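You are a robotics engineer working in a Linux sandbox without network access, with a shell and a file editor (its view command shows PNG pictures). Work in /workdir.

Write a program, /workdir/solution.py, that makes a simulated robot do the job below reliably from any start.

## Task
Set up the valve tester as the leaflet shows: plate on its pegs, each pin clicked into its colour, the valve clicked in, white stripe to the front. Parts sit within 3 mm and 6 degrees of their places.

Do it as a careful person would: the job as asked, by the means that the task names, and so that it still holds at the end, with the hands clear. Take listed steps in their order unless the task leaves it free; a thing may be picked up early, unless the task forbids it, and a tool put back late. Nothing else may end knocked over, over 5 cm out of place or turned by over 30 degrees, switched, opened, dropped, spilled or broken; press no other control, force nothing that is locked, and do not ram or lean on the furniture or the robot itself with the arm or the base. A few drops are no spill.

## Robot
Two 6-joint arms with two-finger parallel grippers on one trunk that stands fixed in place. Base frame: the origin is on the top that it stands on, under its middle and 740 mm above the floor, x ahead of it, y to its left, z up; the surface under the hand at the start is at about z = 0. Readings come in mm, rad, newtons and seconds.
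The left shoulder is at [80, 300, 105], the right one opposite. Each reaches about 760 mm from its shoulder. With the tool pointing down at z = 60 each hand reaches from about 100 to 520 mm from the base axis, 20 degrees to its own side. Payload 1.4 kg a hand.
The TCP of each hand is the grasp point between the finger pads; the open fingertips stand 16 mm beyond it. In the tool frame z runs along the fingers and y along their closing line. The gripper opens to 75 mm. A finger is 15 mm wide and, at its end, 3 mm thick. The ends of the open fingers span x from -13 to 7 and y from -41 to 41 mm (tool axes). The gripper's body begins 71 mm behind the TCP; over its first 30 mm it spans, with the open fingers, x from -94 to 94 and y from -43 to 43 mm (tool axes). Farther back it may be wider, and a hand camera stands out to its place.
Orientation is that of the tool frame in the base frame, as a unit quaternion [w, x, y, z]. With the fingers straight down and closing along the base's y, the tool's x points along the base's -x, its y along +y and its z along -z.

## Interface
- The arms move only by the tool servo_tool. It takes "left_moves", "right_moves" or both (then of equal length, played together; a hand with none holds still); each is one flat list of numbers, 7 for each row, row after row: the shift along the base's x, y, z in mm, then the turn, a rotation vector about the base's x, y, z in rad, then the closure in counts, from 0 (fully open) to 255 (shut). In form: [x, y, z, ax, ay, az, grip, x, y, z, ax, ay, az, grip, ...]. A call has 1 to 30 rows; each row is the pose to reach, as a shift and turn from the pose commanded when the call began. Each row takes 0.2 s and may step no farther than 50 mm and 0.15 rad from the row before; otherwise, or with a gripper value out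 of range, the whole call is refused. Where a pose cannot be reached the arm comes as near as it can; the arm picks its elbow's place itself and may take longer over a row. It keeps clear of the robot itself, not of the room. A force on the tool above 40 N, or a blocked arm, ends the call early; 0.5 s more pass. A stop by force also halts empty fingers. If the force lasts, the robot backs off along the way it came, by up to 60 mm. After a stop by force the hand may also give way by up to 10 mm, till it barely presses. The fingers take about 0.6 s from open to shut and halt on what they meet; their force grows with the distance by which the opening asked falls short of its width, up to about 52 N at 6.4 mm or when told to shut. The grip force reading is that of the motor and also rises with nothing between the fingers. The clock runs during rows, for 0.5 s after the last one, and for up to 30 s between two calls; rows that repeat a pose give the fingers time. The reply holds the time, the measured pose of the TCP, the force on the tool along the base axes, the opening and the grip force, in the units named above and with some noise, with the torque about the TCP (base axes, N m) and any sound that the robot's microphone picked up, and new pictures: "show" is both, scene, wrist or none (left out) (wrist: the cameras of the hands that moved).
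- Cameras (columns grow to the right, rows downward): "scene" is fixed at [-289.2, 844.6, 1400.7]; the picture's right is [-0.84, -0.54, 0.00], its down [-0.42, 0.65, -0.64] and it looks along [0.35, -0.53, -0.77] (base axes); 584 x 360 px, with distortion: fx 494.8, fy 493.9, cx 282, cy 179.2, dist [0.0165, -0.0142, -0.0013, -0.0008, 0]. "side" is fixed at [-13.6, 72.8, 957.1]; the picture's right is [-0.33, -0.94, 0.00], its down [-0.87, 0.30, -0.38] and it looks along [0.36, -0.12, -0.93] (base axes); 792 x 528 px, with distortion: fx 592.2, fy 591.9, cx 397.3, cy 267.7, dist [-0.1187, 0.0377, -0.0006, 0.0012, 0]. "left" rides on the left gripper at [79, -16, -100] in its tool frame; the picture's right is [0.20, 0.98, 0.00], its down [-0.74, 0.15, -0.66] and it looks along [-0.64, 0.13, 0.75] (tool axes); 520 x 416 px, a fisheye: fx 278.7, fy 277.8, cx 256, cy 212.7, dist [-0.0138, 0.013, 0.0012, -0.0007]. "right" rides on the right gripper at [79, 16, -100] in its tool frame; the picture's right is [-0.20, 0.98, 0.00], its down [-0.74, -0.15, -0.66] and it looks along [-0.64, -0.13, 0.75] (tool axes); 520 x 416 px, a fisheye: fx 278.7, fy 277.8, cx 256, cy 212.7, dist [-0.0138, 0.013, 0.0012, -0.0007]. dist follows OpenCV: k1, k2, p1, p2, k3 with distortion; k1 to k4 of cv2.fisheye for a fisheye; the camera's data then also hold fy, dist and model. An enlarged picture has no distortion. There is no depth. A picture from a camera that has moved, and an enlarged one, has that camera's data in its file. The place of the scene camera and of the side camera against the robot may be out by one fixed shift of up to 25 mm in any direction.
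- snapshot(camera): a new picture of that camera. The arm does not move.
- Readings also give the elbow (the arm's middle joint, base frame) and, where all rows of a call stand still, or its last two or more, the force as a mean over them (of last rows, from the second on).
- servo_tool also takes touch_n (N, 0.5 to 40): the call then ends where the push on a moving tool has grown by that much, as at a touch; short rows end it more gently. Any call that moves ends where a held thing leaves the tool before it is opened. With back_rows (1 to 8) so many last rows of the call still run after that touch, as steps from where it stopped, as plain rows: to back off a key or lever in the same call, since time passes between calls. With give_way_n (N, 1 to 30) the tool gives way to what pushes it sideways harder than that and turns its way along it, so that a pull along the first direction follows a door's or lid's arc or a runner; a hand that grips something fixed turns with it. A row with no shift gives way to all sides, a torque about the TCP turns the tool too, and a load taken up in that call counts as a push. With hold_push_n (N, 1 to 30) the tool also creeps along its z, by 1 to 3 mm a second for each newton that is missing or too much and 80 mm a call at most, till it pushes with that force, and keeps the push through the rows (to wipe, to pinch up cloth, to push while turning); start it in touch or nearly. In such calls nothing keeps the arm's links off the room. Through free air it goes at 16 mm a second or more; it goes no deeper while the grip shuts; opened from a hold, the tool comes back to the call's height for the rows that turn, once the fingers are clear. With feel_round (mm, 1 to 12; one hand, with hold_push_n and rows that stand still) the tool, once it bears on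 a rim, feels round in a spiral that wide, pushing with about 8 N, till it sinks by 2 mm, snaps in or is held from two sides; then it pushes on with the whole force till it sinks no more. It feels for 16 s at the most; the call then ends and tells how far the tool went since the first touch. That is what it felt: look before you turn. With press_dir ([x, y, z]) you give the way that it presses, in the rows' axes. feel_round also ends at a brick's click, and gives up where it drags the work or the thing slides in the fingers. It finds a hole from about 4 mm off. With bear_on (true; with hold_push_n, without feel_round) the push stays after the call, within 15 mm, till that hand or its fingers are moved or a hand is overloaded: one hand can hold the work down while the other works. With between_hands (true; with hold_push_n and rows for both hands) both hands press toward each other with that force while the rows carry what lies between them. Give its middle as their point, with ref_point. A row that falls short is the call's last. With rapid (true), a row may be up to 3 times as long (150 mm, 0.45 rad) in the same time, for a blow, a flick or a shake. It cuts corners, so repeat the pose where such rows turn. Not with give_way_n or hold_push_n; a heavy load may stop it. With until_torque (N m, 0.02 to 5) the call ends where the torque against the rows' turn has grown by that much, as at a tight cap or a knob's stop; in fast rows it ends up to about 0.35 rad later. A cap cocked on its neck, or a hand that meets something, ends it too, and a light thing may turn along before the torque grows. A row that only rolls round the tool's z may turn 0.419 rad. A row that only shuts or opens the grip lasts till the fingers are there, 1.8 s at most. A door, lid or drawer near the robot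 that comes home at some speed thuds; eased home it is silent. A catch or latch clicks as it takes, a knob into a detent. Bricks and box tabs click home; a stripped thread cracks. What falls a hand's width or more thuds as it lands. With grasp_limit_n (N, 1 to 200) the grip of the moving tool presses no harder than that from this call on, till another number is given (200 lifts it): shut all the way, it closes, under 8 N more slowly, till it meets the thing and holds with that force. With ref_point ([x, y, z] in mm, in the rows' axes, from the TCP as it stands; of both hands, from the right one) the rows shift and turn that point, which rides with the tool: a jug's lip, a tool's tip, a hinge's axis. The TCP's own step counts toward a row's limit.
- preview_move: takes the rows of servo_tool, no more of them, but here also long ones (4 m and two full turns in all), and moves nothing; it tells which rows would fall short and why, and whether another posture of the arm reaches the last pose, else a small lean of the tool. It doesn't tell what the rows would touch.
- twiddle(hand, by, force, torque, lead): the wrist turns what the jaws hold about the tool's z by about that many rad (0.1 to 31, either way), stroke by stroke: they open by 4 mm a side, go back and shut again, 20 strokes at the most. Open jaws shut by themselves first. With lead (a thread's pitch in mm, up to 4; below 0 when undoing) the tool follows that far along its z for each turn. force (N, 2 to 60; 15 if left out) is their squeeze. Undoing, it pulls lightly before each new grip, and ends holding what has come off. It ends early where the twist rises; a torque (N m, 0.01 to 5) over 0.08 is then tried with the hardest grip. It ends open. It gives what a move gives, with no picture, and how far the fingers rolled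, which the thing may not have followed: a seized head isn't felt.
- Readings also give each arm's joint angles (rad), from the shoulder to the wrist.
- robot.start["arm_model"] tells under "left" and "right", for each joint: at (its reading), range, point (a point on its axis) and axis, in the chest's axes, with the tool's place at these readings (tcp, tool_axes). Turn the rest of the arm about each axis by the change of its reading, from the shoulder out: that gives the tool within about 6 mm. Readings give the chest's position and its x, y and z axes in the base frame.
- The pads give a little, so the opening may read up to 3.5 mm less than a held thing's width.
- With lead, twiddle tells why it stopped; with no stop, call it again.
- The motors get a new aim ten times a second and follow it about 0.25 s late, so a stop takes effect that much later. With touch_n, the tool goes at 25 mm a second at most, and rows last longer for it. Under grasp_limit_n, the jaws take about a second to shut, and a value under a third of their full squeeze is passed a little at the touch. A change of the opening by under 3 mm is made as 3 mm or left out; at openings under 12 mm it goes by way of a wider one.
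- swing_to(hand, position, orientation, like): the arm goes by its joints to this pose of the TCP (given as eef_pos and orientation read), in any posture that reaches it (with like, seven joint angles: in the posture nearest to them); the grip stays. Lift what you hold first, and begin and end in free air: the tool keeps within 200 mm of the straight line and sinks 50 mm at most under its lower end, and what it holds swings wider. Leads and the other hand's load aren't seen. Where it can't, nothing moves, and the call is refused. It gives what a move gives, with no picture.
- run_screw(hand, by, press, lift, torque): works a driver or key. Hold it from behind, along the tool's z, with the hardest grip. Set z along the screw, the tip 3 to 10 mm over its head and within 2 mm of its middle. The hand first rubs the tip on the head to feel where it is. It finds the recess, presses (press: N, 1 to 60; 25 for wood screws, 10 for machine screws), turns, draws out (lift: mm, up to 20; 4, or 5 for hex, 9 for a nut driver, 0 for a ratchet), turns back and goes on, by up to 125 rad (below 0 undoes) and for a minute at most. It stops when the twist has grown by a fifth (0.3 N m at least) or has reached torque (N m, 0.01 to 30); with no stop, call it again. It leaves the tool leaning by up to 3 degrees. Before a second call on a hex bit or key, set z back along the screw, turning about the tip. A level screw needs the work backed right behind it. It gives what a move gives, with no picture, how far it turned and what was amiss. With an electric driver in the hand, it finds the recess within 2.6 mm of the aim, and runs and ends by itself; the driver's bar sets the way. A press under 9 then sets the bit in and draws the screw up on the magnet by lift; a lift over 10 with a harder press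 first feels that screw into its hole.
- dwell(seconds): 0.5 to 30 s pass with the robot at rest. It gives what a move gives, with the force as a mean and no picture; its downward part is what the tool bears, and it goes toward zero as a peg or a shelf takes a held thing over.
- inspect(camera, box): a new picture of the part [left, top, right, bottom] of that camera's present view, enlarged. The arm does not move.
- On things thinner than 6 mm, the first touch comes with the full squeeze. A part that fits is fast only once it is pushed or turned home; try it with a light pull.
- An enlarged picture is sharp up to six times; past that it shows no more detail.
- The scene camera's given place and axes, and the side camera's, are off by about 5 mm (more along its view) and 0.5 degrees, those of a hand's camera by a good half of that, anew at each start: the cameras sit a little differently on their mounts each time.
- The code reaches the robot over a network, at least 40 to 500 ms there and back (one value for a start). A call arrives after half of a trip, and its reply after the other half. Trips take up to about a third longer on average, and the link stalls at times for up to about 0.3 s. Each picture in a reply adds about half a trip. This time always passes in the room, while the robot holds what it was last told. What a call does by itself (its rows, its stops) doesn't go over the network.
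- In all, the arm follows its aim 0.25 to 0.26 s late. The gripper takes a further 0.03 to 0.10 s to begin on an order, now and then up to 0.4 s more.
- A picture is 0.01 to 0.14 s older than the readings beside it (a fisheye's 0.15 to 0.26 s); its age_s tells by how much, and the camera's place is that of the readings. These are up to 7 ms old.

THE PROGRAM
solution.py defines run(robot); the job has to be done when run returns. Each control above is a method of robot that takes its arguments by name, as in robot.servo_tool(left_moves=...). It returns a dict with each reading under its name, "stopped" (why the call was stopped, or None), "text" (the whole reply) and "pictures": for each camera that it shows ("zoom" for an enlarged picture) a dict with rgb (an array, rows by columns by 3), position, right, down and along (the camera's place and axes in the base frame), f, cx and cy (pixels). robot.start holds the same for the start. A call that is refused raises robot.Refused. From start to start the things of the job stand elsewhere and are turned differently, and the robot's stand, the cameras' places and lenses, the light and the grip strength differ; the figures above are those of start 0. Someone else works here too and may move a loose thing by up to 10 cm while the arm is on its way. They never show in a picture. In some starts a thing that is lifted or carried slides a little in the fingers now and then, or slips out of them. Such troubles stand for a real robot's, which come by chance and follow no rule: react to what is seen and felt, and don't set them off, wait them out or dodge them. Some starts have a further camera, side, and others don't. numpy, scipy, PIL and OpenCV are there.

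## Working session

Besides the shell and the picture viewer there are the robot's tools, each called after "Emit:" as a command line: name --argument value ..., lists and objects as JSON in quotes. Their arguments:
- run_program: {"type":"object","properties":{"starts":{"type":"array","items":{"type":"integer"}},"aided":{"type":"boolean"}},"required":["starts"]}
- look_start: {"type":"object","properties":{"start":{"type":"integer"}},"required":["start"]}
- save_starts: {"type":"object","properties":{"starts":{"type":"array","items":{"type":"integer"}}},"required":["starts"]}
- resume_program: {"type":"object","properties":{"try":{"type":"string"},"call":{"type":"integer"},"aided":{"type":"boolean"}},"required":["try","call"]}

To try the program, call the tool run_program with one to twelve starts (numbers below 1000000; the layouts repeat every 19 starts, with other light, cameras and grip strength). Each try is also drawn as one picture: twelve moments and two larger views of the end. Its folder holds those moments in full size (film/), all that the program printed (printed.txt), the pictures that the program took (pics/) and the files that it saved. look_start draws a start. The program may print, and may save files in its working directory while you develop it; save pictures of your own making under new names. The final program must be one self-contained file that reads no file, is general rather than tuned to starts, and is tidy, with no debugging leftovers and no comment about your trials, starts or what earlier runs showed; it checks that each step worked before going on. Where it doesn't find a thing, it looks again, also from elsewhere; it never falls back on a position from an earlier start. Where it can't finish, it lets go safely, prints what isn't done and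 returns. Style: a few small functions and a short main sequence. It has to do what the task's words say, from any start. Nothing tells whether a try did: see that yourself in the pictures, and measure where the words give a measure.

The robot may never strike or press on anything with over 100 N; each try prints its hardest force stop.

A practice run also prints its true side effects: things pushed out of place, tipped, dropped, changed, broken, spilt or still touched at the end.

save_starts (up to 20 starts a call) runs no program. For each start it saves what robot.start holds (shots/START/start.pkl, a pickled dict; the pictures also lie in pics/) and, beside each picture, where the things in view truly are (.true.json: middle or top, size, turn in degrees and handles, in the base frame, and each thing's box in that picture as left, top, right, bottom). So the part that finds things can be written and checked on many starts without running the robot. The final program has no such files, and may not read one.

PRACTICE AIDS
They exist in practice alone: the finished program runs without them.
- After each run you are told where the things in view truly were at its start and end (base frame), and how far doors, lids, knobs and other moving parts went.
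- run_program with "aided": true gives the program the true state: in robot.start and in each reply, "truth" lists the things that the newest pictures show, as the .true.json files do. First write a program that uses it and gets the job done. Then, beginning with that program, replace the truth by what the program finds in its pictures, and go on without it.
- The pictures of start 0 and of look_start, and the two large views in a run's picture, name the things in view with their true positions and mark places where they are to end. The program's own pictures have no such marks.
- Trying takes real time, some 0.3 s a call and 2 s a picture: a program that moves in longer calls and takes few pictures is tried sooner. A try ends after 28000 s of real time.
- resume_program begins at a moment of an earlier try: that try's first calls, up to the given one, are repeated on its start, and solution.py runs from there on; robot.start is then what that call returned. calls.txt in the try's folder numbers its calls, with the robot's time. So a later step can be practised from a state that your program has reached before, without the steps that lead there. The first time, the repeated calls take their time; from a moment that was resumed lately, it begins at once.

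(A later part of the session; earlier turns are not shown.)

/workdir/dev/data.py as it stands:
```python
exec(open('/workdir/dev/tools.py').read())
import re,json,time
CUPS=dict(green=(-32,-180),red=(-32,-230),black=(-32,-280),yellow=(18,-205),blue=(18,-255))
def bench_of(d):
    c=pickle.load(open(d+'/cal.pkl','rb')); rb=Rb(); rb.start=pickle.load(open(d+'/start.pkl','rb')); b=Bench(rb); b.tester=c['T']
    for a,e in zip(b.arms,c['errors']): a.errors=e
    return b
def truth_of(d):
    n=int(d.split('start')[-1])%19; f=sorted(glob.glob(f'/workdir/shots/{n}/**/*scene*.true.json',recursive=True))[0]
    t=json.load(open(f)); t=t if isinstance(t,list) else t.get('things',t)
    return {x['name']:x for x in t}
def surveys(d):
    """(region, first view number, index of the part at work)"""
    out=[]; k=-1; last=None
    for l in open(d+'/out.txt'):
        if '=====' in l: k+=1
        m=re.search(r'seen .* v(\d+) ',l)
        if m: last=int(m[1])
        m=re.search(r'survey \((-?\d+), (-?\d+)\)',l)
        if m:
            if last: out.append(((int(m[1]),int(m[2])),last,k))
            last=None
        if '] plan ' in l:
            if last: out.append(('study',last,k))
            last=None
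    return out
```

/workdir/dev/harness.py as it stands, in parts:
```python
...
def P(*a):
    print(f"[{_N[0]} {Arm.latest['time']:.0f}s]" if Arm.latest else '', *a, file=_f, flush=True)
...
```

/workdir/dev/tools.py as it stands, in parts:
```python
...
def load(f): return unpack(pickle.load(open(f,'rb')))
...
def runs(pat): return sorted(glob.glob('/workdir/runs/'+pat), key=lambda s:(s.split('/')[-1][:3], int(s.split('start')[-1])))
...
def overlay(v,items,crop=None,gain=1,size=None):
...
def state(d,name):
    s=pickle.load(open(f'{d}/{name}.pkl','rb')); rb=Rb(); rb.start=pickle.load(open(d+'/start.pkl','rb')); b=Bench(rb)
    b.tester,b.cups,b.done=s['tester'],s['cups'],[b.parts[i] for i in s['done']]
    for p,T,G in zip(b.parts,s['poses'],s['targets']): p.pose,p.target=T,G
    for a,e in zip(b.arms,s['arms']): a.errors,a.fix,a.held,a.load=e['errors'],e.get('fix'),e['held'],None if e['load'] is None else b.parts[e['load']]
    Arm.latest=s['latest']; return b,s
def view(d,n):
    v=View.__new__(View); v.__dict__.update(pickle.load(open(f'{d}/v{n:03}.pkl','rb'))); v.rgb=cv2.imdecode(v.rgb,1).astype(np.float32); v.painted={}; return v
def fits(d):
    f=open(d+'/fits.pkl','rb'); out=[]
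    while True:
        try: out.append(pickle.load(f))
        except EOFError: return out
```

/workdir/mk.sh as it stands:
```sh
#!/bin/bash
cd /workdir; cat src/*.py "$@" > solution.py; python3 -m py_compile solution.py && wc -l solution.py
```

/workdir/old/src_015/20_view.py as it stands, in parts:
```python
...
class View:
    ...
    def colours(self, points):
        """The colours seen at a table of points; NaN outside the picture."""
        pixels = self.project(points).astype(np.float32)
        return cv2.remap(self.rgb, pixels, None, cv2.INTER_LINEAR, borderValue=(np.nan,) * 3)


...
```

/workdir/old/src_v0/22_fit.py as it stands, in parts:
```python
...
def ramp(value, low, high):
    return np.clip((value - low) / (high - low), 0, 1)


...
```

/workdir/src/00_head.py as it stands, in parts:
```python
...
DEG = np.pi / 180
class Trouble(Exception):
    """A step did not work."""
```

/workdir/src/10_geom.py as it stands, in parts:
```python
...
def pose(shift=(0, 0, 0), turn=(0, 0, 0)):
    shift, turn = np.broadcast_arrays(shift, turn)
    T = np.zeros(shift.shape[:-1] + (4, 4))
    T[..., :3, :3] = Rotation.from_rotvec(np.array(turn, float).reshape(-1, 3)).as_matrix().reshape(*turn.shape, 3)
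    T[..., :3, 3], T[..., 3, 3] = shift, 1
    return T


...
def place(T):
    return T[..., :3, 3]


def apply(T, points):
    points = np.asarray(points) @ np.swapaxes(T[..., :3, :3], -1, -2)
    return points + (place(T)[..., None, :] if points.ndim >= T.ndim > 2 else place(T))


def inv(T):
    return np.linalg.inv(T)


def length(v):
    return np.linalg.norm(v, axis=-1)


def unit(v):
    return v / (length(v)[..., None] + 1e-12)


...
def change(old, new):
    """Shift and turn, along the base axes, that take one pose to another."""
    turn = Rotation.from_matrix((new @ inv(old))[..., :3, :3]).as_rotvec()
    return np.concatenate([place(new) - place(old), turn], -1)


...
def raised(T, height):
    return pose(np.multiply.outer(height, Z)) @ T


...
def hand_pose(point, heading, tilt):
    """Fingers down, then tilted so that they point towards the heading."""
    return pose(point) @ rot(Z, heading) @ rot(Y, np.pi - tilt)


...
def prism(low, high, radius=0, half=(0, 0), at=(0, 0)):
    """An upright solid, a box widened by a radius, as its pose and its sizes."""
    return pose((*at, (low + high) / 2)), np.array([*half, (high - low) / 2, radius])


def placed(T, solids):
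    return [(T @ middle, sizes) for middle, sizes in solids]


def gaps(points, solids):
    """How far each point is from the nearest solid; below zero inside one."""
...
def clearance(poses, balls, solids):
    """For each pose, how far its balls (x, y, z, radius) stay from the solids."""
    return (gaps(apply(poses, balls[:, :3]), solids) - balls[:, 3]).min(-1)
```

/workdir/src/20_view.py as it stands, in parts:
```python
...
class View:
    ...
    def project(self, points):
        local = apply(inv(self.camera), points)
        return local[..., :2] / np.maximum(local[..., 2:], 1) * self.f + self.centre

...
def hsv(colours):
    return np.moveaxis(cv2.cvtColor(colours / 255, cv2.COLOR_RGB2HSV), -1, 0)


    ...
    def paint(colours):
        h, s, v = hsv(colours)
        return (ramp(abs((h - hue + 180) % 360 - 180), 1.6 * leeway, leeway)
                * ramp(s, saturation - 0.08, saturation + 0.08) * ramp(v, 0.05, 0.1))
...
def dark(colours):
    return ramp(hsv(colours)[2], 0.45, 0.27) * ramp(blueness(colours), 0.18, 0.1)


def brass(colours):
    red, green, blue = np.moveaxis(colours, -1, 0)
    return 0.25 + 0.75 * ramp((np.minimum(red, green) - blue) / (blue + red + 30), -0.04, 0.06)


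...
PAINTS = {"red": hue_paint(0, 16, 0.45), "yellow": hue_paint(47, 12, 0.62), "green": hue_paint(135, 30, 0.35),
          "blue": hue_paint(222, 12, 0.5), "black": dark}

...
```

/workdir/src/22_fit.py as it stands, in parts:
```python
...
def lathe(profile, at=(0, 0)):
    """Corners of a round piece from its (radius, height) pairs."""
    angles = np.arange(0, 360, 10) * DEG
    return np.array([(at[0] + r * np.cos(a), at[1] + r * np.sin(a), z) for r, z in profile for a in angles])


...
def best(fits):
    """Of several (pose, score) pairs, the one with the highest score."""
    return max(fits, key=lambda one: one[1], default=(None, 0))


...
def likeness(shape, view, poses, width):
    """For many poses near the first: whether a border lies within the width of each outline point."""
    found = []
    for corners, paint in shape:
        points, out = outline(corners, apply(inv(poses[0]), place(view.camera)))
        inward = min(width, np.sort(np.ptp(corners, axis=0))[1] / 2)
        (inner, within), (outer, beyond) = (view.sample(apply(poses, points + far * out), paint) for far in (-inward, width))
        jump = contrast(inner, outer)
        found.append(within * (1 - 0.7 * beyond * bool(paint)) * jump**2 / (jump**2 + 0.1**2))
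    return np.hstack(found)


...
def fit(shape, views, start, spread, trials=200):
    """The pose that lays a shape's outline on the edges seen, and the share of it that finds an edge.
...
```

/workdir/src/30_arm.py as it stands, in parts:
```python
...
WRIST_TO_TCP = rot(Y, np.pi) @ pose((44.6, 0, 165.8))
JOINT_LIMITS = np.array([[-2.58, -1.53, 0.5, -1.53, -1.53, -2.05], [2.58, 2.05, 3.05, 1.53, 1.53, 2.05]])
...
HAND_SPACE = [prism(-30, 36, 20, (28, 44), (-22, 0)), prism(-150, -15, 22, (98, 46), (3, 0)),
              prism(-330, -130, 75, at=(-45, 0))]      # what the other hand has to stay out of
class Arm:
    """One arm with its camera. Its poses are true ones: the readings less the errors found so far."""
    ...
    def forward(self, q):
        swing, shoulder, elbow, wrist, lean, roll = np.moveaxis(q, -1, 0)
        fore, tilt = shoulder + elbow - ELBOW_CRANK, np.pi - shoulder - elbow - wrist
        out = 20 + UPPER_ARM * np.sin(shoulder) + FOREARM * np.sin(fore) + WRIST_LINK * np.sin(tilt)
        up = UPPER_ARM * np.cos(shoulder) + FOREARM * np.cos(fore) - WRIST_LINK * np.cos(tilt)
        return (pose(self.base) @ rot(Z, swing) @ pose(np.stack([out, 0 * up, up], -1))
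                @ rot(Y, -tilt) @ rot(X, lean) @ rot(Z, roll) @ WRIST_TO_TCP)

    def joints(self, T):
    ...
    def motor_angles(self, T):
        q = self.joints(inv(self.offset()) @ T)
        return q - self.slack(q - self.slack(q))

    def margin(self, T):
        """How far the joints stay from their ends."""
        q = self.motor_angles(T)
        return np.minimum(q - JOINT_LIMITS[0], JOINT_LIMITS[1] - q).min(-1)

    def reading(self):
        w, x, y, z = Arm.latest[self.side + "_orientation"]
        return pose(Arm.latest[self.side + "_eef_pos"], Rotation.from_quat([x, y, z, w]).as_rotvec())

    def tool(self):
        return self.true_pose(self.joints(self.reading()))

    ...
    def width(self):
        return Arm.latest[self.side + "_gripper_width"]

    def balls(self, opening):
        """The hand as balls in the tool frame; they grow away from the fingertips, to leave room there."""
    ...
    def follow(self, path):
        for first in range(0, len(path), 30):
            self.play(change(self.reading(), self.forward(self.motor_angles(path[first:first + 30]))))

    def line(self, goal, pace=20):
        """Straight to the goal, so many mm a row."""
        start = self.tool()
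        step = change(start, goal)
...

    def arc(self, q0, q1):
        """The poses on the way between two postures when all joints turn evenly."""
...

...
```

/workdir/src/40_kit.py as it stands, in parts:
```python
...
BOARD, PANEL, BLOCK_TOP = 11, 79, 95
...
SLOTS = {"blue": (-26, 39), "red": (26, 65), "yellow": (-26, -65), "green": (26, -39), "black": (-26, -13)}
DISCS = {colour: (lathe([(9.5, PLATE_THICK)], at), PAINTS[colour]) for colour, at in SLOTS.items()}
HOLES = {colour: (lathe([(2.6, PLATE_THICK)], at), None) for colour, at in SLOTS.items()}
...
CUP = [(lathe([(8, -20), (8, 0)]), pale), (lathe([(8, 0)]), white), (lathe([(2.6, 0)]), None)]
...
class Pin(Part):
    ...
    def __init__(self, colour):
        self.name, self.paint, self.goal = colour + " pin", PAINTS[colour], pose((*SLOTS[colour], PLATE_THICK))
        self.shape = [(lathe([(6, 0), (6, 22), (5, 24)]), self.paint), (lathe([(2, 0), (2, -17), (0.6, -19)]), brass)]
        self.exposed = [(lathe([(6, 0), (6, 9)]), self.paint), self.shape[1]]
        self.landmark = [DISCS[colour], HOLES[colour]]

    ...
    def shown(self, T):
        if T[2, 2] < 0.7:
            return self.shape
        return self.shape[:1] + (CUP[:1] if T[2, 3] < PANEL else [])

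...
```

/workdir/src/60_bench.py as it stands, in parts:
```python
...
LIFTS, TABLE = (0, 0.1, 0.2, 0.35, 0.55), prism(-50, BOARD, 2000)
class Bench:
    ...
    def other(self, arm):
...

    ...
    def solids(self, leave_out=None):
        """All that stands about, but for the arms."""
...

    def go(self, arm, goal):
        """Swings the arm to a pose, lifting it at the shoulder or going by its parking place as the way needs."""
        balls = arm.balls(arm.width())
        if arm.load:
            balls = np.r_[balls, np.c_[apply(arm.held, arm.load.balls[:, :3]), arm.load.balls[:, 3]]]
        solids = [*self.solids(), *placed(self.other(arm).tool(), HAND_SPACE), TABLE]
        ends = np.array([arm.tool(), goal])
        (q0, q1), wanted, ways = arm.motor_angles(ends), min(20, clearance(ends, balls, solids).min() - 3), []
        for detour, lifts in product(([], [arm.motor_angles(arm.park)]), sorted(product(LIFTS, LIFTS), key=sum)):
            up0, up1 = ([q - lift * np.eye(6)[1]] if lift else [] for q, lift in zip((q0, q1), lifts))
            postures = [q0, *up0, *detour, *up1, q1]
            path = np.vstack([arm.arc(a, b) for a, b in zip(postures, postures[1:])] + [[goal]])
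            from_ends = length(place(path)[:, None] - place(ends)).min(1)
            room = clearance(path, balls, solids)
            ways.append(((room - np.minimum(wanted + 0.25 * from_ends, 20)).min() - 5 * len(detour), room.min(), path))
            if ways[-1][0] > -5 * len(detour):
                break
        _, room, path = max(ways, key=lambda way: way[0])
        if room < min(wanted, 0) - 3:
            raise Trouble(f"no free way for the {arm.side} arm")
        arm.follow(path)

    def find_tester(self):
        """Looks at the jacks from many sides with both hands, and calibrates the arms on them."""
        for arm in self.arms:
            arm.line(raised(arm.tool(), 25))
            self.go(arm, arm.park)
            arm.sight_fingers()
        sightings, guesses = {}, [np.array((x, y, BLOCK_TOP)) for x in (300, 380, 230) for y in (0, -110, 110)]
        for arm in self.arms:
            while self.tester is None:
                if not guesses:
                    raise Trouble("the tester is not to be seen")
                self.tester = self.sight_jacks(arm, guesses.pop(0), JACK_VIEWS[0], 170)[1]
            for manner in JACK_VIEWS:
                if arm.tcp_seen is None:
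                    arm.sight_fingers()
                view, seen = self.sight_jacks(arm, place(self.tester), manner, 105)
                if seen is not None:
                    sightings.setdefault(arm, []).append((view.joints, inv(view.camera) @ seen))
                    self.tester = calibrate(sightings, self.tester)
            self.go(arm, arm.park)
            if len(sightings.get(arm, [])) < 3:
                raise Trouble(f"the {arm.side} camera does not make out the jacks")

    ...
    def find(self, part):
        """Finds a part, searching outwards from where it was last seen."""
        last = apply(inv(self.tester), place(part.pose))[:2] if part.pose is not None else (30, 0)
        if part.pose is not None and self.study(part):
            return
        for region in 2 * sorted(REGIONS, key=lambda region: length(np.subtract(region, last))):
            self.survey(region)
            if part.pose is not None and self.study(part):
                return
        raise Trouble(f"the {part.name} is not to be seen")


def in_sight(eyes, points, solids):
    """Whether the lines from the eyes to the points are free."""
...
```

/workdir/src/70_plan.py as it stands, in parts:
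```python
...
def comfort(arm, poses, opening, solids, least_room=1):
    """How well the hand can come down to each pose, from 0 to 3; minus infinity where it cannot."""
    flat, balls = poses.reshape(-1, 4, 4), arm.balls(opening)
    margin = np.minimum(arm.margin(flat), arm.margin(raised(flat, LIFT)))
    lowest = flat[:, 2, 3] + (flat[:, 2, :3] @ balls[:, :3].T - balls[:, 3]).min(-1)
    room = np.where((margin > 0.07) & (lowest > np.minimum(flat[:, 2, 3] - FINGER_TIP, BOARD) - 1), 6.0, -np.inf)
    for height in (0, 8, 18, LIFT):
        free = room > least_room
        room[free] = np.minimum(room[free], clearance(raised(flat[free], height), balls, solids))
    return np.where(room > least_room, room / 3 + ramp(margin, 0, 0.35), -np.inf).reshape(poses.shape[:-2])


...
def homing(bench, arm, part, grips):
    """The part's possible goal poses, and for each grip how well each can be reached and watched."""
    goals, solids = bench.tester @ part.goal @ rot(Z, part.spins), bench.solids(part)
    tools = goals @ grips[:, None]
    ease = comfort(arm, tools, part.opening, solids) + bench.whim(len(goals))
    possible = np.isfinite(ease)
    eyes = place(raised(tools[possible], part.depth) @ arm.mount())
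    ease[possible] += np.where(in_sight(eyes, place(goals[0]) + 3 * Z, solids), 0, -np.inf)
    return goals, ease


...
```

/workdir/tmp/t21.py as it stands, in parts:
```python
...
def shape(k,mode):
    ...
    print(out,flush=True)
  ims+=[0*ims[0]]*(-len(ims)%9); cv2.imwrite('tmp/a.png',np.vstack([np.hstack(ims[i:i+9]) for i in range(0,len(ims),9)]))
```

```bash
cd /workdir && grep "^   \[54[12] " runs/017_start117/out.txt | cut -c100-500; cat > tmp/t22.py <<'E'
exec(open('/workdir/dev/data.py').read())
d='runs/017_start117'; b,s=state(d,'trouble542'); a=b.arms[1]; print(Arm.latest['right_joint angles'],Arm.latest['right_elbow'],a.base); 
T=a.reading(); print(T, place(T@inv(WRIST_TO_TCP)), length(place(T@inv(WRIST_TO_TCP))[:2]-a.base[:2]))
print([length((place(T@pose(p))-a.base)[:2]) for p in ((-94,0,-86),(-45,0,-200),(-45,0,-166))],[place(T@pose(p)) for p in ((-94,0,-86),)])
d='runs/017_start114'; b,s=state(d,'trouble563'); a=b.arms[1]; B=a.balls(21); P=apply(a.tool(),B[:,:3]); print(Arm.latest['right_joint angles'])
for i,so in enumerate(b.solids()):
    g=gaps(P,[so])-B[:,3]
    if g.min()<22: print(i,place(so[0]),so[1],g.min(),B[g.argmin()],P[g.argmin()])
E
python3 tmp/t22.py; ls runs/017_start114 | grep -v "^[ov][0-9]" | tr '\n' ' '; ls runs/017_start114/film; grep "^56[0-4]" runs/017_start114/calls.txt | cut -c1-200
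```

```text
hed as far as the arm can': "row 1 (row 1: the arm would meet the robot's body; short by 4.0 mm and 0.0 rad)"}
oached as far as the arm can': "row 1 (row 1: the arm would meet the robot's body; short by 4.0 mm and 0.0 rad)"}
[0.093, -0.592, 0.0, 2.496, 0.674, 1.546, -0.079] [-66.9, -312.1, 324.0] [  60.  -300.3  105.1]
[[  -0.83   -0.17    0.53  273.9 ]
 [  -0.15    0.99    0.07 -279.4 ]
 [  -0.53   -0.02   -0.85   73.9 ]
 [   0.      0.      0.      1.  ]] [ 223.5  -284.74  237.94] 164.24100563204667
[np.float64(248.43725173311995), np.float64(146.37135474653095), np.float64(164.47173367096735)] [array([ 306.73, -271.19,  196.73])]
[1.065, -0.079, 0.0, 2.299, 0.956, 2.176, -1.335]
3 [352.29 -29.28  46.5 ] [ 90.  125.   35.5   0. ] -1.976074523925781 [-22.35 -16.08  -3.     0.57] [ 271.12 -153.33   78.9 ]
4 [317.29 -29.48  87.  ] [42. 95.  8.  0.] 19.34579246520996 [-23.01 -23.31 -28.     1.32] [ 262.25 -139.7    99.23]
16 [316.71 -30.12  97.27] [42.  95.   1.5  0. ] 17.924924545288086 [-23.01 -23.31 -28.     1.32] [ 262.25 -139.7    99.23]
cal.pkl calls.txt film film.png fits.pkl out.txt pics plan414.pkl plan427.pkl plan453.pkl plan48.pkl plan509.pkl plan559.pkl plan571.pkl plan628.pkl plan675.pkl plan81.pkl printed.txt solution.py start.pkl trouble134.pkl trouble210.pkl trouble276.pkl trouble342.pkl trouble408.pkl trouble419.pkl trouble524.pkl trouble529.pkl trouble563.pkl trouble642.pkl 00_0s.png
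01_39s.png
02_117s.png
03_170s.png
04_237s.png
05_389s.png
06_546s.png
07_838s.png
08_986s.png
09_1152s.png
10_1418s.png
11_1628s.png
560 1377.6 s servo_tool
561 1379.2 s servo_tool
562 1381.0 s servo_tool
563 1382.2 s servo_tool
564 1384.2 s servo_tool
```

```bash
cd /workdir && cat > dev/e10.py <<'E'
import pickle
def run(robot):
    b = Bench(robot); rng = np.random.default_rng(0); out = []
    for a in b.arms:
        a.line(raised(a.tool(), 25)); b.go(a, a.park)
    a = b.arms[1]; q0 = a.joints(a.reading()); n = 0
    while n < 700:
        T = hand_pose((rng.uniform(170, 420), rng.uniform(-420, 60), rng.uniform(20, 200)), rng.uniform(-3.14, 3.14), rng.uniform(-0.7, 1.6))
        q = a.joints(T)
        if np.minimum(q - JOINT_LIMITS[0], JOINT_LIMITS[1] - q).min() < 0.04 or length(change(a.forward(q), T)) > 0.1 or (q[1] > -0.2 and q[2] < 2.3 and rng.random() < 0.85): continue
        n += 1
        rows = change(a.reading(), a.forward(np.linspace(q0, q, 7)[1:]))
        try: r = robot.preview_move(right_moves=[float(v) for s in rows for v in (*s, 0)])['text']
        except robot.Refused as e: r = 'REFUSED ' + str(e)
        out.append((q0, q, T, r))
    pickle.dump(out, open('prev.pkl', 'wb'))
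E
./mk.sh dev/e10.py
```

```text
1200 solution.py
```

Emit:
run_program --starts '[5]'

```text
start 5: the program ran to its end; ended at 153 s after 704 calls; force stops 0; side effects: none; picture: runs/018_start5/film.png
truly, at the start (base frame, mm): punched test plate middle [305.0, 271.0, 21.0], turned -162.0 degrees; red pin middle [242.0, -205.0, 34.0], turned -90.0 degrees; blue pin middle [292.0, -230.0, 34.0], turned -90.0 degrees; black pin middle [242.0, -255.0, 34.0], turned -90.0 degrees; green pin middle [242.0, -155.0, 34.0], turned -90.0 degrees; yellow pin middle [292.0, -180.0, 34.0], turned -90.0 degrees; red based valve middle [372.0, -200.0, 67.0], turned -65.0 degrees; card valve tester middle [312.0, 25.0, 58.0], turned -90.0 degrees; blue job board middle [307.0, 25.0, 16.0], turned -90.0 degrees; valve tester leaflet middle [564.0, 32.0, 133.0], turned -88.0 degrees
truly, at the end (base frame, mm): punched test plate middle [305.0, 271.0, 21.0], turned -162.0 degrees; red pin middle [242.0, -205.0, 34.0], turned -90.0 degrees; blue pin middle [292.0, -230.0, 34.0], turned -90.0 degrees; black pin middle [242.0, -255.0, 34.0], turned -90.0 degrees; green pin middle [242.0, -155.0, 34.0], turned -90.0 degrees; yellow pin middle [292.0, -180.0, 34.0], turned -90.0 degrees; red based valve middle [372.0, -200.0, 67.0], turned -65.0 degrees; card valve tester middle [312.0, 25.0, 58.0], turned -90.0 degrees; blue job board middle [307.0, 25.0, 16.0], turned -90.0 degrees; valve tester leaflet middle [564.0, 32.0, 133.0], turned -88.0 degrees
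```

```bash
cd /workdir; cat > tmp/t23.py <<'E'
exec(open('/workdir/dev/data.py').read())
from collections import Counter
O=pickle.load(open('runs/018_start5/prev.pkl','rb'))
print(Counter(re.sub(r'[\d.]+','#',o[3])[:150] for o in O).most_common(6))
bad=np.array(['row 6:' in o[3] or 'ow 6 ' in o[3] for o in O]); Q=np.array([o[1] for o in O]); print(bad.sum())
print([o[3] for o,b in zip(O,bad) if b][0][:600])
im=np.full((600,1200,3),255,np.uint8)
for o,b_,q in zip(O,bad,Q):
    c=(0,0,255) if b_ else (0,150,0)
    cv2.circle(im,(int((q[1]+1.2)*250),int((3.1-q[2])*250)),3,c,-1); cv2.circle(im,(600+int((q[1]+1.2)*250),int((1.6-q[0])*200)),3,c,-1)
cv2.imwrite('tmp/a.png',im)
E
python3 tmp/t23.py
```

```text
[('every row is in reach', 667), ("right hand would fall short: row # (row #: the arm would meet the robot's body; short by # mm and # rad; no clear posture reaches the last pose from h", 17), ("right hand would fall short: row #, # (row #: the arm would meet the robot's body; short by # mm and # rad; no clear posture reaches the last pose fro", 10), ('right hand would fall short: row # (row #: joint # at its end (# is at the shoulder); short by # mm and # rad; another posture of the arm reaches the ', 4), ("right hand would fall short: row #, #, # (row #: the arm would meet the robot's body; short by # mm and # rad; another posture of the arm reaches the ", 1), ("right hand would fall short: row #, # (row #: the arm would meet the robot's body; short by # mm and # rad; another posture of the arm reaches the las", 1)]
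21
right hand would fall short: row 6 (row 6: the arm would meet the robot's body; short by 32.0 mm and 0.105 rad; no clear posture reaches the last pose from here; it does with the tool turned by [0.0, 0.244, 0.087] rad about the base axes)
```

View /workdir/tmp/a.png

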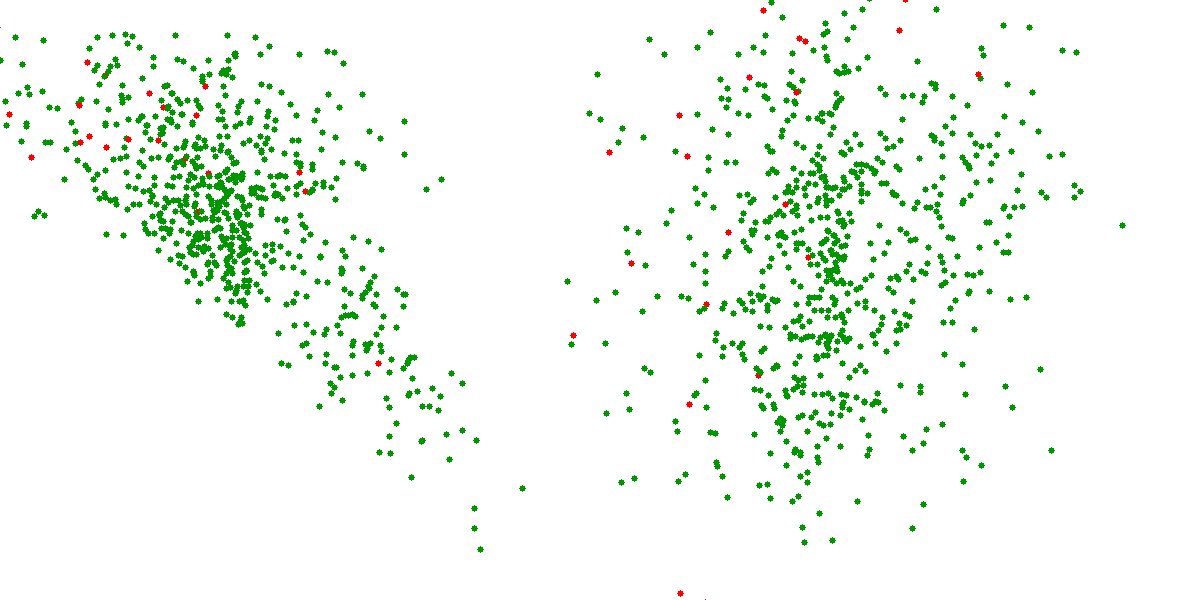

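```bash
cd /workdir && cat > tmp/t23.py <<'E'
exec(open('/workdir/dev/data.py').read())
O=pickle.load(open('runs/018_start5/prev.pkl','rb')); b=bench_of('runs/017_start119'); a=b.arms[1]
bad=np.array(["robot's body" in o[3] and '6' in o[3].split('(')[0] for o in O]); T=np.array([o[2] for o in O]); Q=np.array([o[1] for o in O])
B=a.balls(75); P=apply(T,B[:,:3])
for top,r in ((150,50),(130,50),(170,50)):
    g=gaps(P,[prism(0,top,r,at=a.base[:2])])-B[:,3]; c=g.min(1); i=np.argsort(c)[:60]
    print(top,' '.join(f"{c[k]:.0f}{'!' if bad[k] else ''}" for k in i))
g=gaps(P,[prism(0,150,50,at=a.base[:2])])-B[:,3]; c=g.min(1)
for k in np.where(bad|(c<25))[0]:
    if c[k]>0: print('BAD' if bad[k] else 'ok ',f'{c[k]:.0f}',B[g[k].argmin()][:3].round(),(P[k,g[k].argmin()]-a.base*(1,1,0)).round(),Q[k].round(1),re.findall(r'short by ([\d.]+)',O[k][3])[:1])
E
python3 tmp/t23.py
```

```text
150 -49! -36! -35! -27! -21! -18! -16! -16! -14! -13! -12! -11! -8! -7 -6! -2 -2! -0 1! 2! 4! 6 7 8! 8! 8 8 9 9 9! 10! 12 12 12! 12 13 13 15 16 16 18 18 19! 19 19 20 20 21! 21 21 21 21 22 22 22 23 23 24 24 24
130 -31! -27! -21! -18! -17! -16! -16! -16! -13! -12! -10! -3! -2! -1! 1! 2! 3 4! 6 8! 8! 8! 8 9 9 9 10! 10! 12 12! 13 15 16 18 18 19! 19 19 21 22 23! 25 26 26 26 27 27 27 27 28 28 29 29 29 30 30! 31 31 32 32
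170 -58! -45! -45! -27! -22 -21! -20! -18! -16! -16! -14 -14! -13! -12! -11! -8! -8 -7! -5 -4 -2! -0 -0 0 2 2 2 2! 4! 4 7 7 8! 8! 8 8! 9 10 10 10 10 10! 11 12 12! 12 13 13 13 14 14 15 17! 17 18 18 19! 19 19 20
ok  24 [-98. -52. -57.] [ 66.  22. 167.] [ 0.  -0.7  2.3  1.4  0.5 -1.8] []
BAD 1 [  95.   23. -119.] [60.  9. 18.] [ 0.1 -1.1  2.9  0.5  1.   0.7] ['14.0']
ok  19 [ -45.    0. -200.] [ 59.  13. 204.] [-0.1 -1.3  2.9  0.2 -0.7 -0.2] []
ok  18 [   0.    0. -118.] [ 40.  72. 154.] [ 1.4 -1.   2.7  1.1 -1.2 -1.2] []
ok  20 [  6. -50. -28.] [ 67. -23. 152.] [-0.4 -0.5  2.2  1.4 -0.1 -1. ] []
ok  7 [  95.   23. -119.] [ 48. -48. 138.] [-0.6 -0.9  2.5  0.8  0.6  0.6] []
ok  16 [  95.    9. -105.] [-13. -23. 176.] [-0.8 -1.1  2.2  1.4  0.7  0.8] []
ok  12 [  95.    9. -119.] [ 47.  54. 110.] [ 0.5 -0.9  2.6  0.6 -0.2 -0.2] []
BAD 19 [  6.  52. -57.] [ 70. -11.  94.] [-0.3 -0.6  2.5  1.2  0.6  1.7] ['21.0']
ok  15 [  95.    9. -105.] [ 34.  11. 175.] [-0.3 -0.8  2.3  1.1 -0.1 -0.1] []
ok  8 [  95.   23. -119.] [ 66.  17. 135.] [ 0.7 -0.5  2.5  0.8  0.2  0.5] []
ok  19 [  95.   23. -119.] [79.  4. 95.] [ 0.6 -0.6  2.6  0.7  0.4  0.6] []
ok  22 [-46. -52. -57.] [ 75.  -1. 123.] [ 0.1 -0.6  2.5  1.3 -0.2 -1.7] []
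BAD 8 [  95.    9. -119.] [ 44.  51. 129.] [ 0.6 -0.5  2.5  0.8 -0.  -0.1] ['7.0']
BAD 12 [  95.    9. -119.] [ 72.  -3. 112.] [-0.1 -1.3  2.7  0.6 -0.6 -0.2] ['6.0']
ok  18 [  95.   23. -119.] [71. 31. 69.] [ 0.7 -0.5  2.7  0.5  0.3  0.4] []
ok  21 [-98.  52. -57.] [ 68.  28. 148.] [ 0.3 -0.6  2.3  1.3 -0.3  1.8] []
ok  21 [  81.   23. -105.] [ 68. -41. 160.] [-0.1 -0.7  2.3  1.4  0.8  1.3] []
ok  23 [  6.  52. -57.] [ 70.  29. 144.] [ 0.4 -0.6  2.4  1.3  0.2  1.2] []
ok  22 [  95.    9. -105.] [ 70. -20. 172.] [-0.5 -0.5  2.3  1.  -0.  -0.1] []
ok  21 [  95.   23. -105.] [ 72. -35. 159.] [-0.4 -0.5  2.3  0.9  0.2  0.3] []
ok  9 [ -45.    0. -170.] [ 48.  82. 124.] [ 1.  -0.4  2.9  1.  -1.4 -1.9] []
ok  20 [  95.   23. -105.] [ 56. -13. 179.] [-0.3 -0.6  2.2  1.   0.1  0.2] []
ok  21 [  95.   23. -119.] [ 66. -47.  52.] [-0.2 -0.7  2.8  0.5  0.6  0.7] []
ok  16 [  95.   23. -105.] [ 73.  18. 158.] [ 0.4 -0.5  2.3  0.9  0.1  0.3] []
BAD 158 [  6. -52. -57.] [ 66. 199.  68.] [ 1.6  0.   2.3  0.7 -1.1 -1.5] ['22.0']
BAD 10 [  81.   23. -119.] [ 42. -57. 117.] [-0.4 -0.8  2.6  0.9  0.7  0.9] ['13.0']
ok  13 [  95.   23. -105.] [ 63. -32. 161.] [-0.2 -0.8  2.3  1.   0.6  0.7] []
ok  24 [  95.    9. -119.] [ 28.  78. 157.] [ 1.  -0.8  2.4  0.7 -0.1 -0.1] []
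ok  12 [  95.   23. -119.] [ 49. -54. 151.] [-0.6 -0.3  2.4  0.9  0.1  0.3] []
BAD 42 [-88.  52. -57.] [30. 89. 56.] [ 1.1 -0.4  2.6  0.9 -0.2  1.7] ['11.0']
BAD 35 [ -45.    0. -200.] [ 55.  85. 199.] [ 0.8 -0.8  2.8  0.4 -0.6 -0.5] ['25.0']
BAD 21 [ -45.    0. -170.] [  12. -102.  171.] [-1.4 -0.8  2.8  0.8  1.4  1.3] ['20.0']
BAD 2 [  95.    9. -119.] [ 3. 62. 53.] [ 1.  -1.1  2.8  0.6 -0.4 -0.4] ['30.0']
ok  12 [  6.  52. -42.] [ 63.   7. 150.] [ 0.1 -0.6  2.3  1.4  0.1  1. ] []
ok  6 [  95.    9. -105.] [ 30.  33. 166.] [ 0.4 -1.   2.3  1.4 -1.  -0.9] []
BAD 8 [  95.   23. -105.] [-12. -66.  98.] [-1.4 -0.9  2.5  1.1  0.8  1. ] ['16.0']
ok  24 [  95.   23. -105.] [ 67.  12. 179.] [ 0.7 -0.3  2.3  1.1  0.   0.4] []
ok  24 [  95.    9. -105.] [ -8. -29. 184.] [-0.2 -1.   2.2  1.3  0.5  0.6] []
ok  23 [  95.    9. -119.] [ 79.  24. 154.] [ 0.1 -0.8  2.4  0.7 -0.1 -0.1] []
ok  8 [  20.    4. -118.] [ 70.  18. 121.] [ 0.  -1.   2.7  1.  -0.6 -0.9] []
BAD 9 [ -45.    0. -140.] [ 53.  78. 159.] [ 1.2 -0.6  2.7  1.2 -1.  -1.8] ['15.0']
ok  13 [  95.    9. -119.] [ 50.  53. 128.] [ 0.5 -0.5  2.5  0.7 -0.1 -0.1] []
BAD 4 [  95.    9. -119.] [13. 62. 96.] [ 0.8 -1.2  2.6  0.9 -0.7 -0.6] ['31.0']
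ok  22 [  95.   23. -105.] [ 45.  18. 182.] [ 0.6 -0.3  2.3  1.2 -0.   0.2] []
ok  9 [  95.   23. -105.] [ 26. -57. 165.] [-0.6 -0.8  2.3  1.1  0.5  0.7] []
BAD 30 [-98.  52. -57.] [24. 78. 20.] [ 1.4 -0.4  2.8  0.8 -0.6  1.5] ['26.0']
ok  24 [  95.   23. -105.] [ 54. -41. 179.] [-0.7 -0.4  2.2  1.1  0.   0.2] []
```

```bash
cd /workdir && python3 - <<'E'
def sub(f,a,b,n=1):
    s=open(f).read(); assert s.count(a)>=1,(f,a); open(f,'w').write(s.replace(a,b,n))
f='src/22_fit.py'
sub(f,"        inward = min(width, np.sort(np.ptp(corners, axis=0))[1] / 2)\n","        inward = np.minimum(width, ((points - corners.mean(0)) * out).sum(1, keepdims=True))\n")
f='src/20_view.py'
sub(f,"def brass(","""def black(colours):
    red, green, _ = np.moveaxis(colours, -1, 0)
    return dark(colours) * ramp(abs((green - red) / (green + red + 30) + 0.1), 0.22, 0.15)


def glossy(paint):
    \"\"\"The paint on a shiny part, which looks dark where it mirrors things of other colours.\"\"\"
    return lambda colours: np.maximum(paint(colours), 0.75 * dark(colours))


def brass(""")
sub(f,'"black": dark}','"black": black}')
f='src/40_kit.py'
sub(f,"""        self.shape = [(lathe([(6, 0), (6, 22), (5, 24)]), self.paint), (lathe([(2, 0), (2, -17), (0.6, -19)]), brass)]
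        self.exposed = [(lathe([(6, 0), (6, 9)]), self.paint), self.shape[1]]
""","""        body, shaft = lathe([(6, 0), (6, 22), (5, 24)]), lathe([(2, 0), (2, -17), (0.6, -19)])
        self.shape, self.shiny = [(body, self.paint), (shaft, brass)], glossy(self.paint)
        self.exposed, self.sunk = [(lathe([(6, 0), (6, 9)]), self.shiny), (shaft, None)], [(body, self.shiny)]
""")
sub(f,"        return self.shape[:1] + (CUP[:1] if T[2, 3] < PANEL else [])","        return [self.shape[0], CUP[0]] if T[2, 3] < PANEL else self.sunk")
f='src/70_plan.py'
sub(f,"    flat, balls = poses.reshape(-1, 4, 4), arm.balls(opening)\n","    flat, balls, solids = poses.reshape(-1, 4, 4), arm.balls(opening), [*solids, prism(0, 150, 70, at=arm.base[:2])]\n")
sub(f,"""    ease[possible] += np.where(in_sight(eyes, place(goals[0]) + 3 * Z, solids), 0, -np.inf)
""","""    from_aside = unit(eyes - place(goals[0]))[:, 2] < np.cos(32 * DEG)
    ease[possible] += np.where(from_aside & in_sight(eyes, place(goals[0]) + 3 * Z, solids), 0, -np.inf)
""")
f='src/60_bench.py'
s=open(f).read(); i=s.index('    def go('); j=s.index('    def find_tester')
open(f,'w').write(s[:i]+'''    def go(self, arm, goal):
        """Takes the hand straight up out of a tight place, swings it over, and brings it straight down into one."""
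        balls, heights = arm.balls(arm.width()), np.arange(0, 121, 12)
        if arm.load:
            balls = np.r_[balls, np.c_[apply(arm.held, arm.load.balls[:, :3]), arm.load.balls[:, 3]]]
        solids = [*self.solids(), *placed(self.other(arm).tool(), HAND_SPACE), TABLE]
        above = raised(np.array([arm.tool(), goal])[:, None], heights)
        freedom = np.minimum(clearance(above, balls, solids), 16) - 100 * (arm.margin(above) < 0.02) - heights / 30
        up, down = freedom.argmax(1)
        path = free_way(arm, np.array([above[0, up], above[1, down]]), balls, solids)
        if up:
            arm.line(above[0, up], 12)
        arm.follow(path)
        if down:
            arm.line(goal, 10)

'''+s[j:]+'''

def free_way(arm, ends, balls, solids):
    """A swing between two poses, lifted at the shoulder or by way of the parking place as the things about need."""
    (q0, q1), wanted, ways = arm.motor_angles(ends), min(20, clearance(ends, balls, solids).min() - 3), []
    for detour, lifts in product(([], [arm.motor_angles(arm.park)]), sorted(product(LIFTS, LIFTS), key=sum)):
        up0, up1 = ([q - lift * np.eye(6)[1]] if lift else [] for q, lift in zip((q0, q1), lifts))
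        postures = [q0, *up0, *detour, *up1, q1]
        path = np.vstack([arm.arc(a, b) for a, b in zip(postures, postures[1:])] + [ends[1:]])
        from_ends = length(place(path)[:, None] - place(ends)).min(1)
        room = clearance(path, balls, solids)
        ways.append(((room - np.minimum(wanted + 0.25 * from_ends, 20)).min() - 5 * len(detour), room.min(), path))
        if ways[-1][0] > -5 * len(detour):
            break
    _, room, path = max(ways, key=lambda way: way[0])
    if room < min(wanted, 0) - 3:
        raise Trouble(f"no free way for the {arm.side} arm")
    return path
''')
sub(f,"for region in 2 * sorted(","for region in sorted(")
E
cat > tmp/t20.py <<'E'
exec(open('/workdir/dev/data.py').read())
rng=np.random.default_rng(0); tot={}
def hole(c): return ramp(hsv(c)[2],.7,.5)*.7+.3
def lemon(c):
    r,g,b=np.moveaxis(c,-1,0); return ramp((g-b)/(g+b+30),.1,.4)
for d in runs('017*'):
    b=bench_of(d); first=set()
    for f in fits(d):
        if f['caller']!='tester_in' or 'pin' not in f['part']: continue
        k=f['part'].split()[0]; v=view(d,f['views'][0][0]); v.camera=f['views'][0][1]
        if (k,v.side) in first and f['result'][1]>.51 or v.n==208: continue
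        first.add((k,v.side)); c0=np.r_[SLOTS[k],3]
        V=dict(paint=[DISCS[k],HOLES[k]],none=[(DISCS[k][0],None),HOLES[k]],hole=[(DISCS[k][0],None),(HOLES[k][0],dark)],lem=[(DISCS[k][0],lemon if k=='yellow' else PAINTS[k]),HOLES[k]])
        ref=best(fit(V['none'],[v],f['start']@pose(rng.normal(size=3)*4),(2,2,2,0,0,0),400) for _ in range(14))
        o=f'{d[-3:]} {k[:3]} {v.side[0]}{v.n} {ref[1]:.2f}'; bad=False
        for m,sh in V.items():
            R=[fit(sh,[v],ref[0]@pose(rng.normal(size=3)*3),(4,4,4,0,0,0),600) for _ in range(6)]
            e=np.array([length(v.project(apply(T,c0))-v.project(apply(ref[0],c0)))*length(apply(T,c0)-place(v.camera))/v.f for T,s in R])
            o+=f' | {m} {(e<.5).sum()} {np.median([s for _,s in R]):.2f}'; tot[m]=tot.get(m,0)+(e<.5).sum(); bad|=(e>.5).any()
        if bad or k=='yellow': print(o,flush=True)
print(tot)
E
python3 tmp/t20.py
```

```text
114 blu r35 0.97 | paint 6 0.95 | none 6 0.95 | hole 6 0.91 | lem 5 0.95
114 red l169 0.99 | paint 5 0.93 | none 5 0.95 | hole 6 0.73 | lem 6 0.92
114 red r171 0.99 | paint 6 0.99 | none 3 0.99 | hole 1 0.52 | lem 3 0.99
114 yel l182 0.88 | paint 6 0.54 | none 2 0.46 | hole 4 0.68 | lem 6 0.74
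114 yel l183 0.90 | paint 6 0.60 | none 6 0.90 | hole 5 0.69 | lem 6 0.77
114 yel r186 0.98 | paint 6 0.85 | none 6 0.96 | hole 6 0.84 | lem 6 0.79
114 gre r199 0.98 | paint 3 0.97 | none 1 0.97 | hole 2 0.62 | lem 5 0.97
114 bla r211 0.97 | paint 6 0.95 | none 6 0.95 | hole 5 0.83 | lem 6 0.95
117 yel l178 0.94 | paint 5 0.92 | none 6 0.94 | hole 6 0.80 | lem 4 0.82
117 yel r180 0.99 | paint 6 0.88 | none 6 0.99 | hole 6 0.95 | lem 6 0.81
117 bla l204 0.99 | paint 4 0.98 | none 4 0.98 | hole 5 0.76 | lem 6 0.98
117 bla r206 0.79 | paint 5 0.61 | none 4 0.73 | hole 0 0.54 | lem 6 0.61
119 yel l172 0.84 | paint 5 0.50 | none 6 0.83 | hole 6 0.63 | lem 6 0.68
119 yel l173 0.84 | paint 0 0.28 | none 0 0.40 | hole 0 0.37 | lem 0 0.32
119 yel l174 0.90 | paint 6 0.59 | none 6 0.89 | hole 6 0.77 | lem 6 0.76
119 yel l179 0.70 | paint 0 0.09 | none 0 0.47 | hole 0 0.13 | lem 0 0.15
119 yel l180 0.74 | paint 5 0.50 | none 3 0.53 | hole 2 0.42 | lem 6 0.60
{'paint': np.int64(182), 'none': np.int64(172), 'hole': np.int64(168), 'lem': np.int64(185)}
```

```bash
cd /workdir && cat > tmp/t24.py <<'E'
exec(open('/workdir/dev/data.py').read())
def lemon(c):
    r,g,b=np.moveaxis(c,-1,0); return ramp((g-b)/(g+b+30),.1,.4)
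ims=[]
for r,ns in (('119',(173,179,180)),('114',(171,199,184))):
    d=f'runs/017_start{r}'
    for f in fits(d):
        if f['caller']=='tester_in' and f['views'][0][0] in ns:
            v=view(d,f['views'][0][0]); v.camera=f['views'][0][1]; k=f['part'].split()[0]; c=apply(f['start'],np.r_[SLOTS[k],3])
            g=np.arange(-12,12,.2); u,w=np.meshgrid(g,g); P=pose(np.outer(u.ravel(),v.camera[:3,0])+np.outer(w.ravel(),v.camera[:3,1]))@f['start']
            col=[overlay(v,[],crop=(c,12),size=240)]
            for sh,wd in (([DISCS[k],HOLES[k]],2.2),([(DISCS[k][0],None),HOLES[k]],2.2),([(DISCS[k][0],None),HOLES[k]],1)):
                s=likeness(sh,v,P,wd).mean(1).reshape(u.shape); im=cv2.applyColorMap(cv2.resize(np.uint8(255*s/s.max()),(240,240)),cv2.COLORMAP_JET); cv2.putText(im,f'{s.max():.2f}',(2,14),0,.5,(255,255,255)); col.append(im)
            ims.append(np.vstack(col))
cv2.imwrite('tmp/a.png',np.hstack(ims))
E
python3 tmp/t24.py
```

```text
(no output)
```

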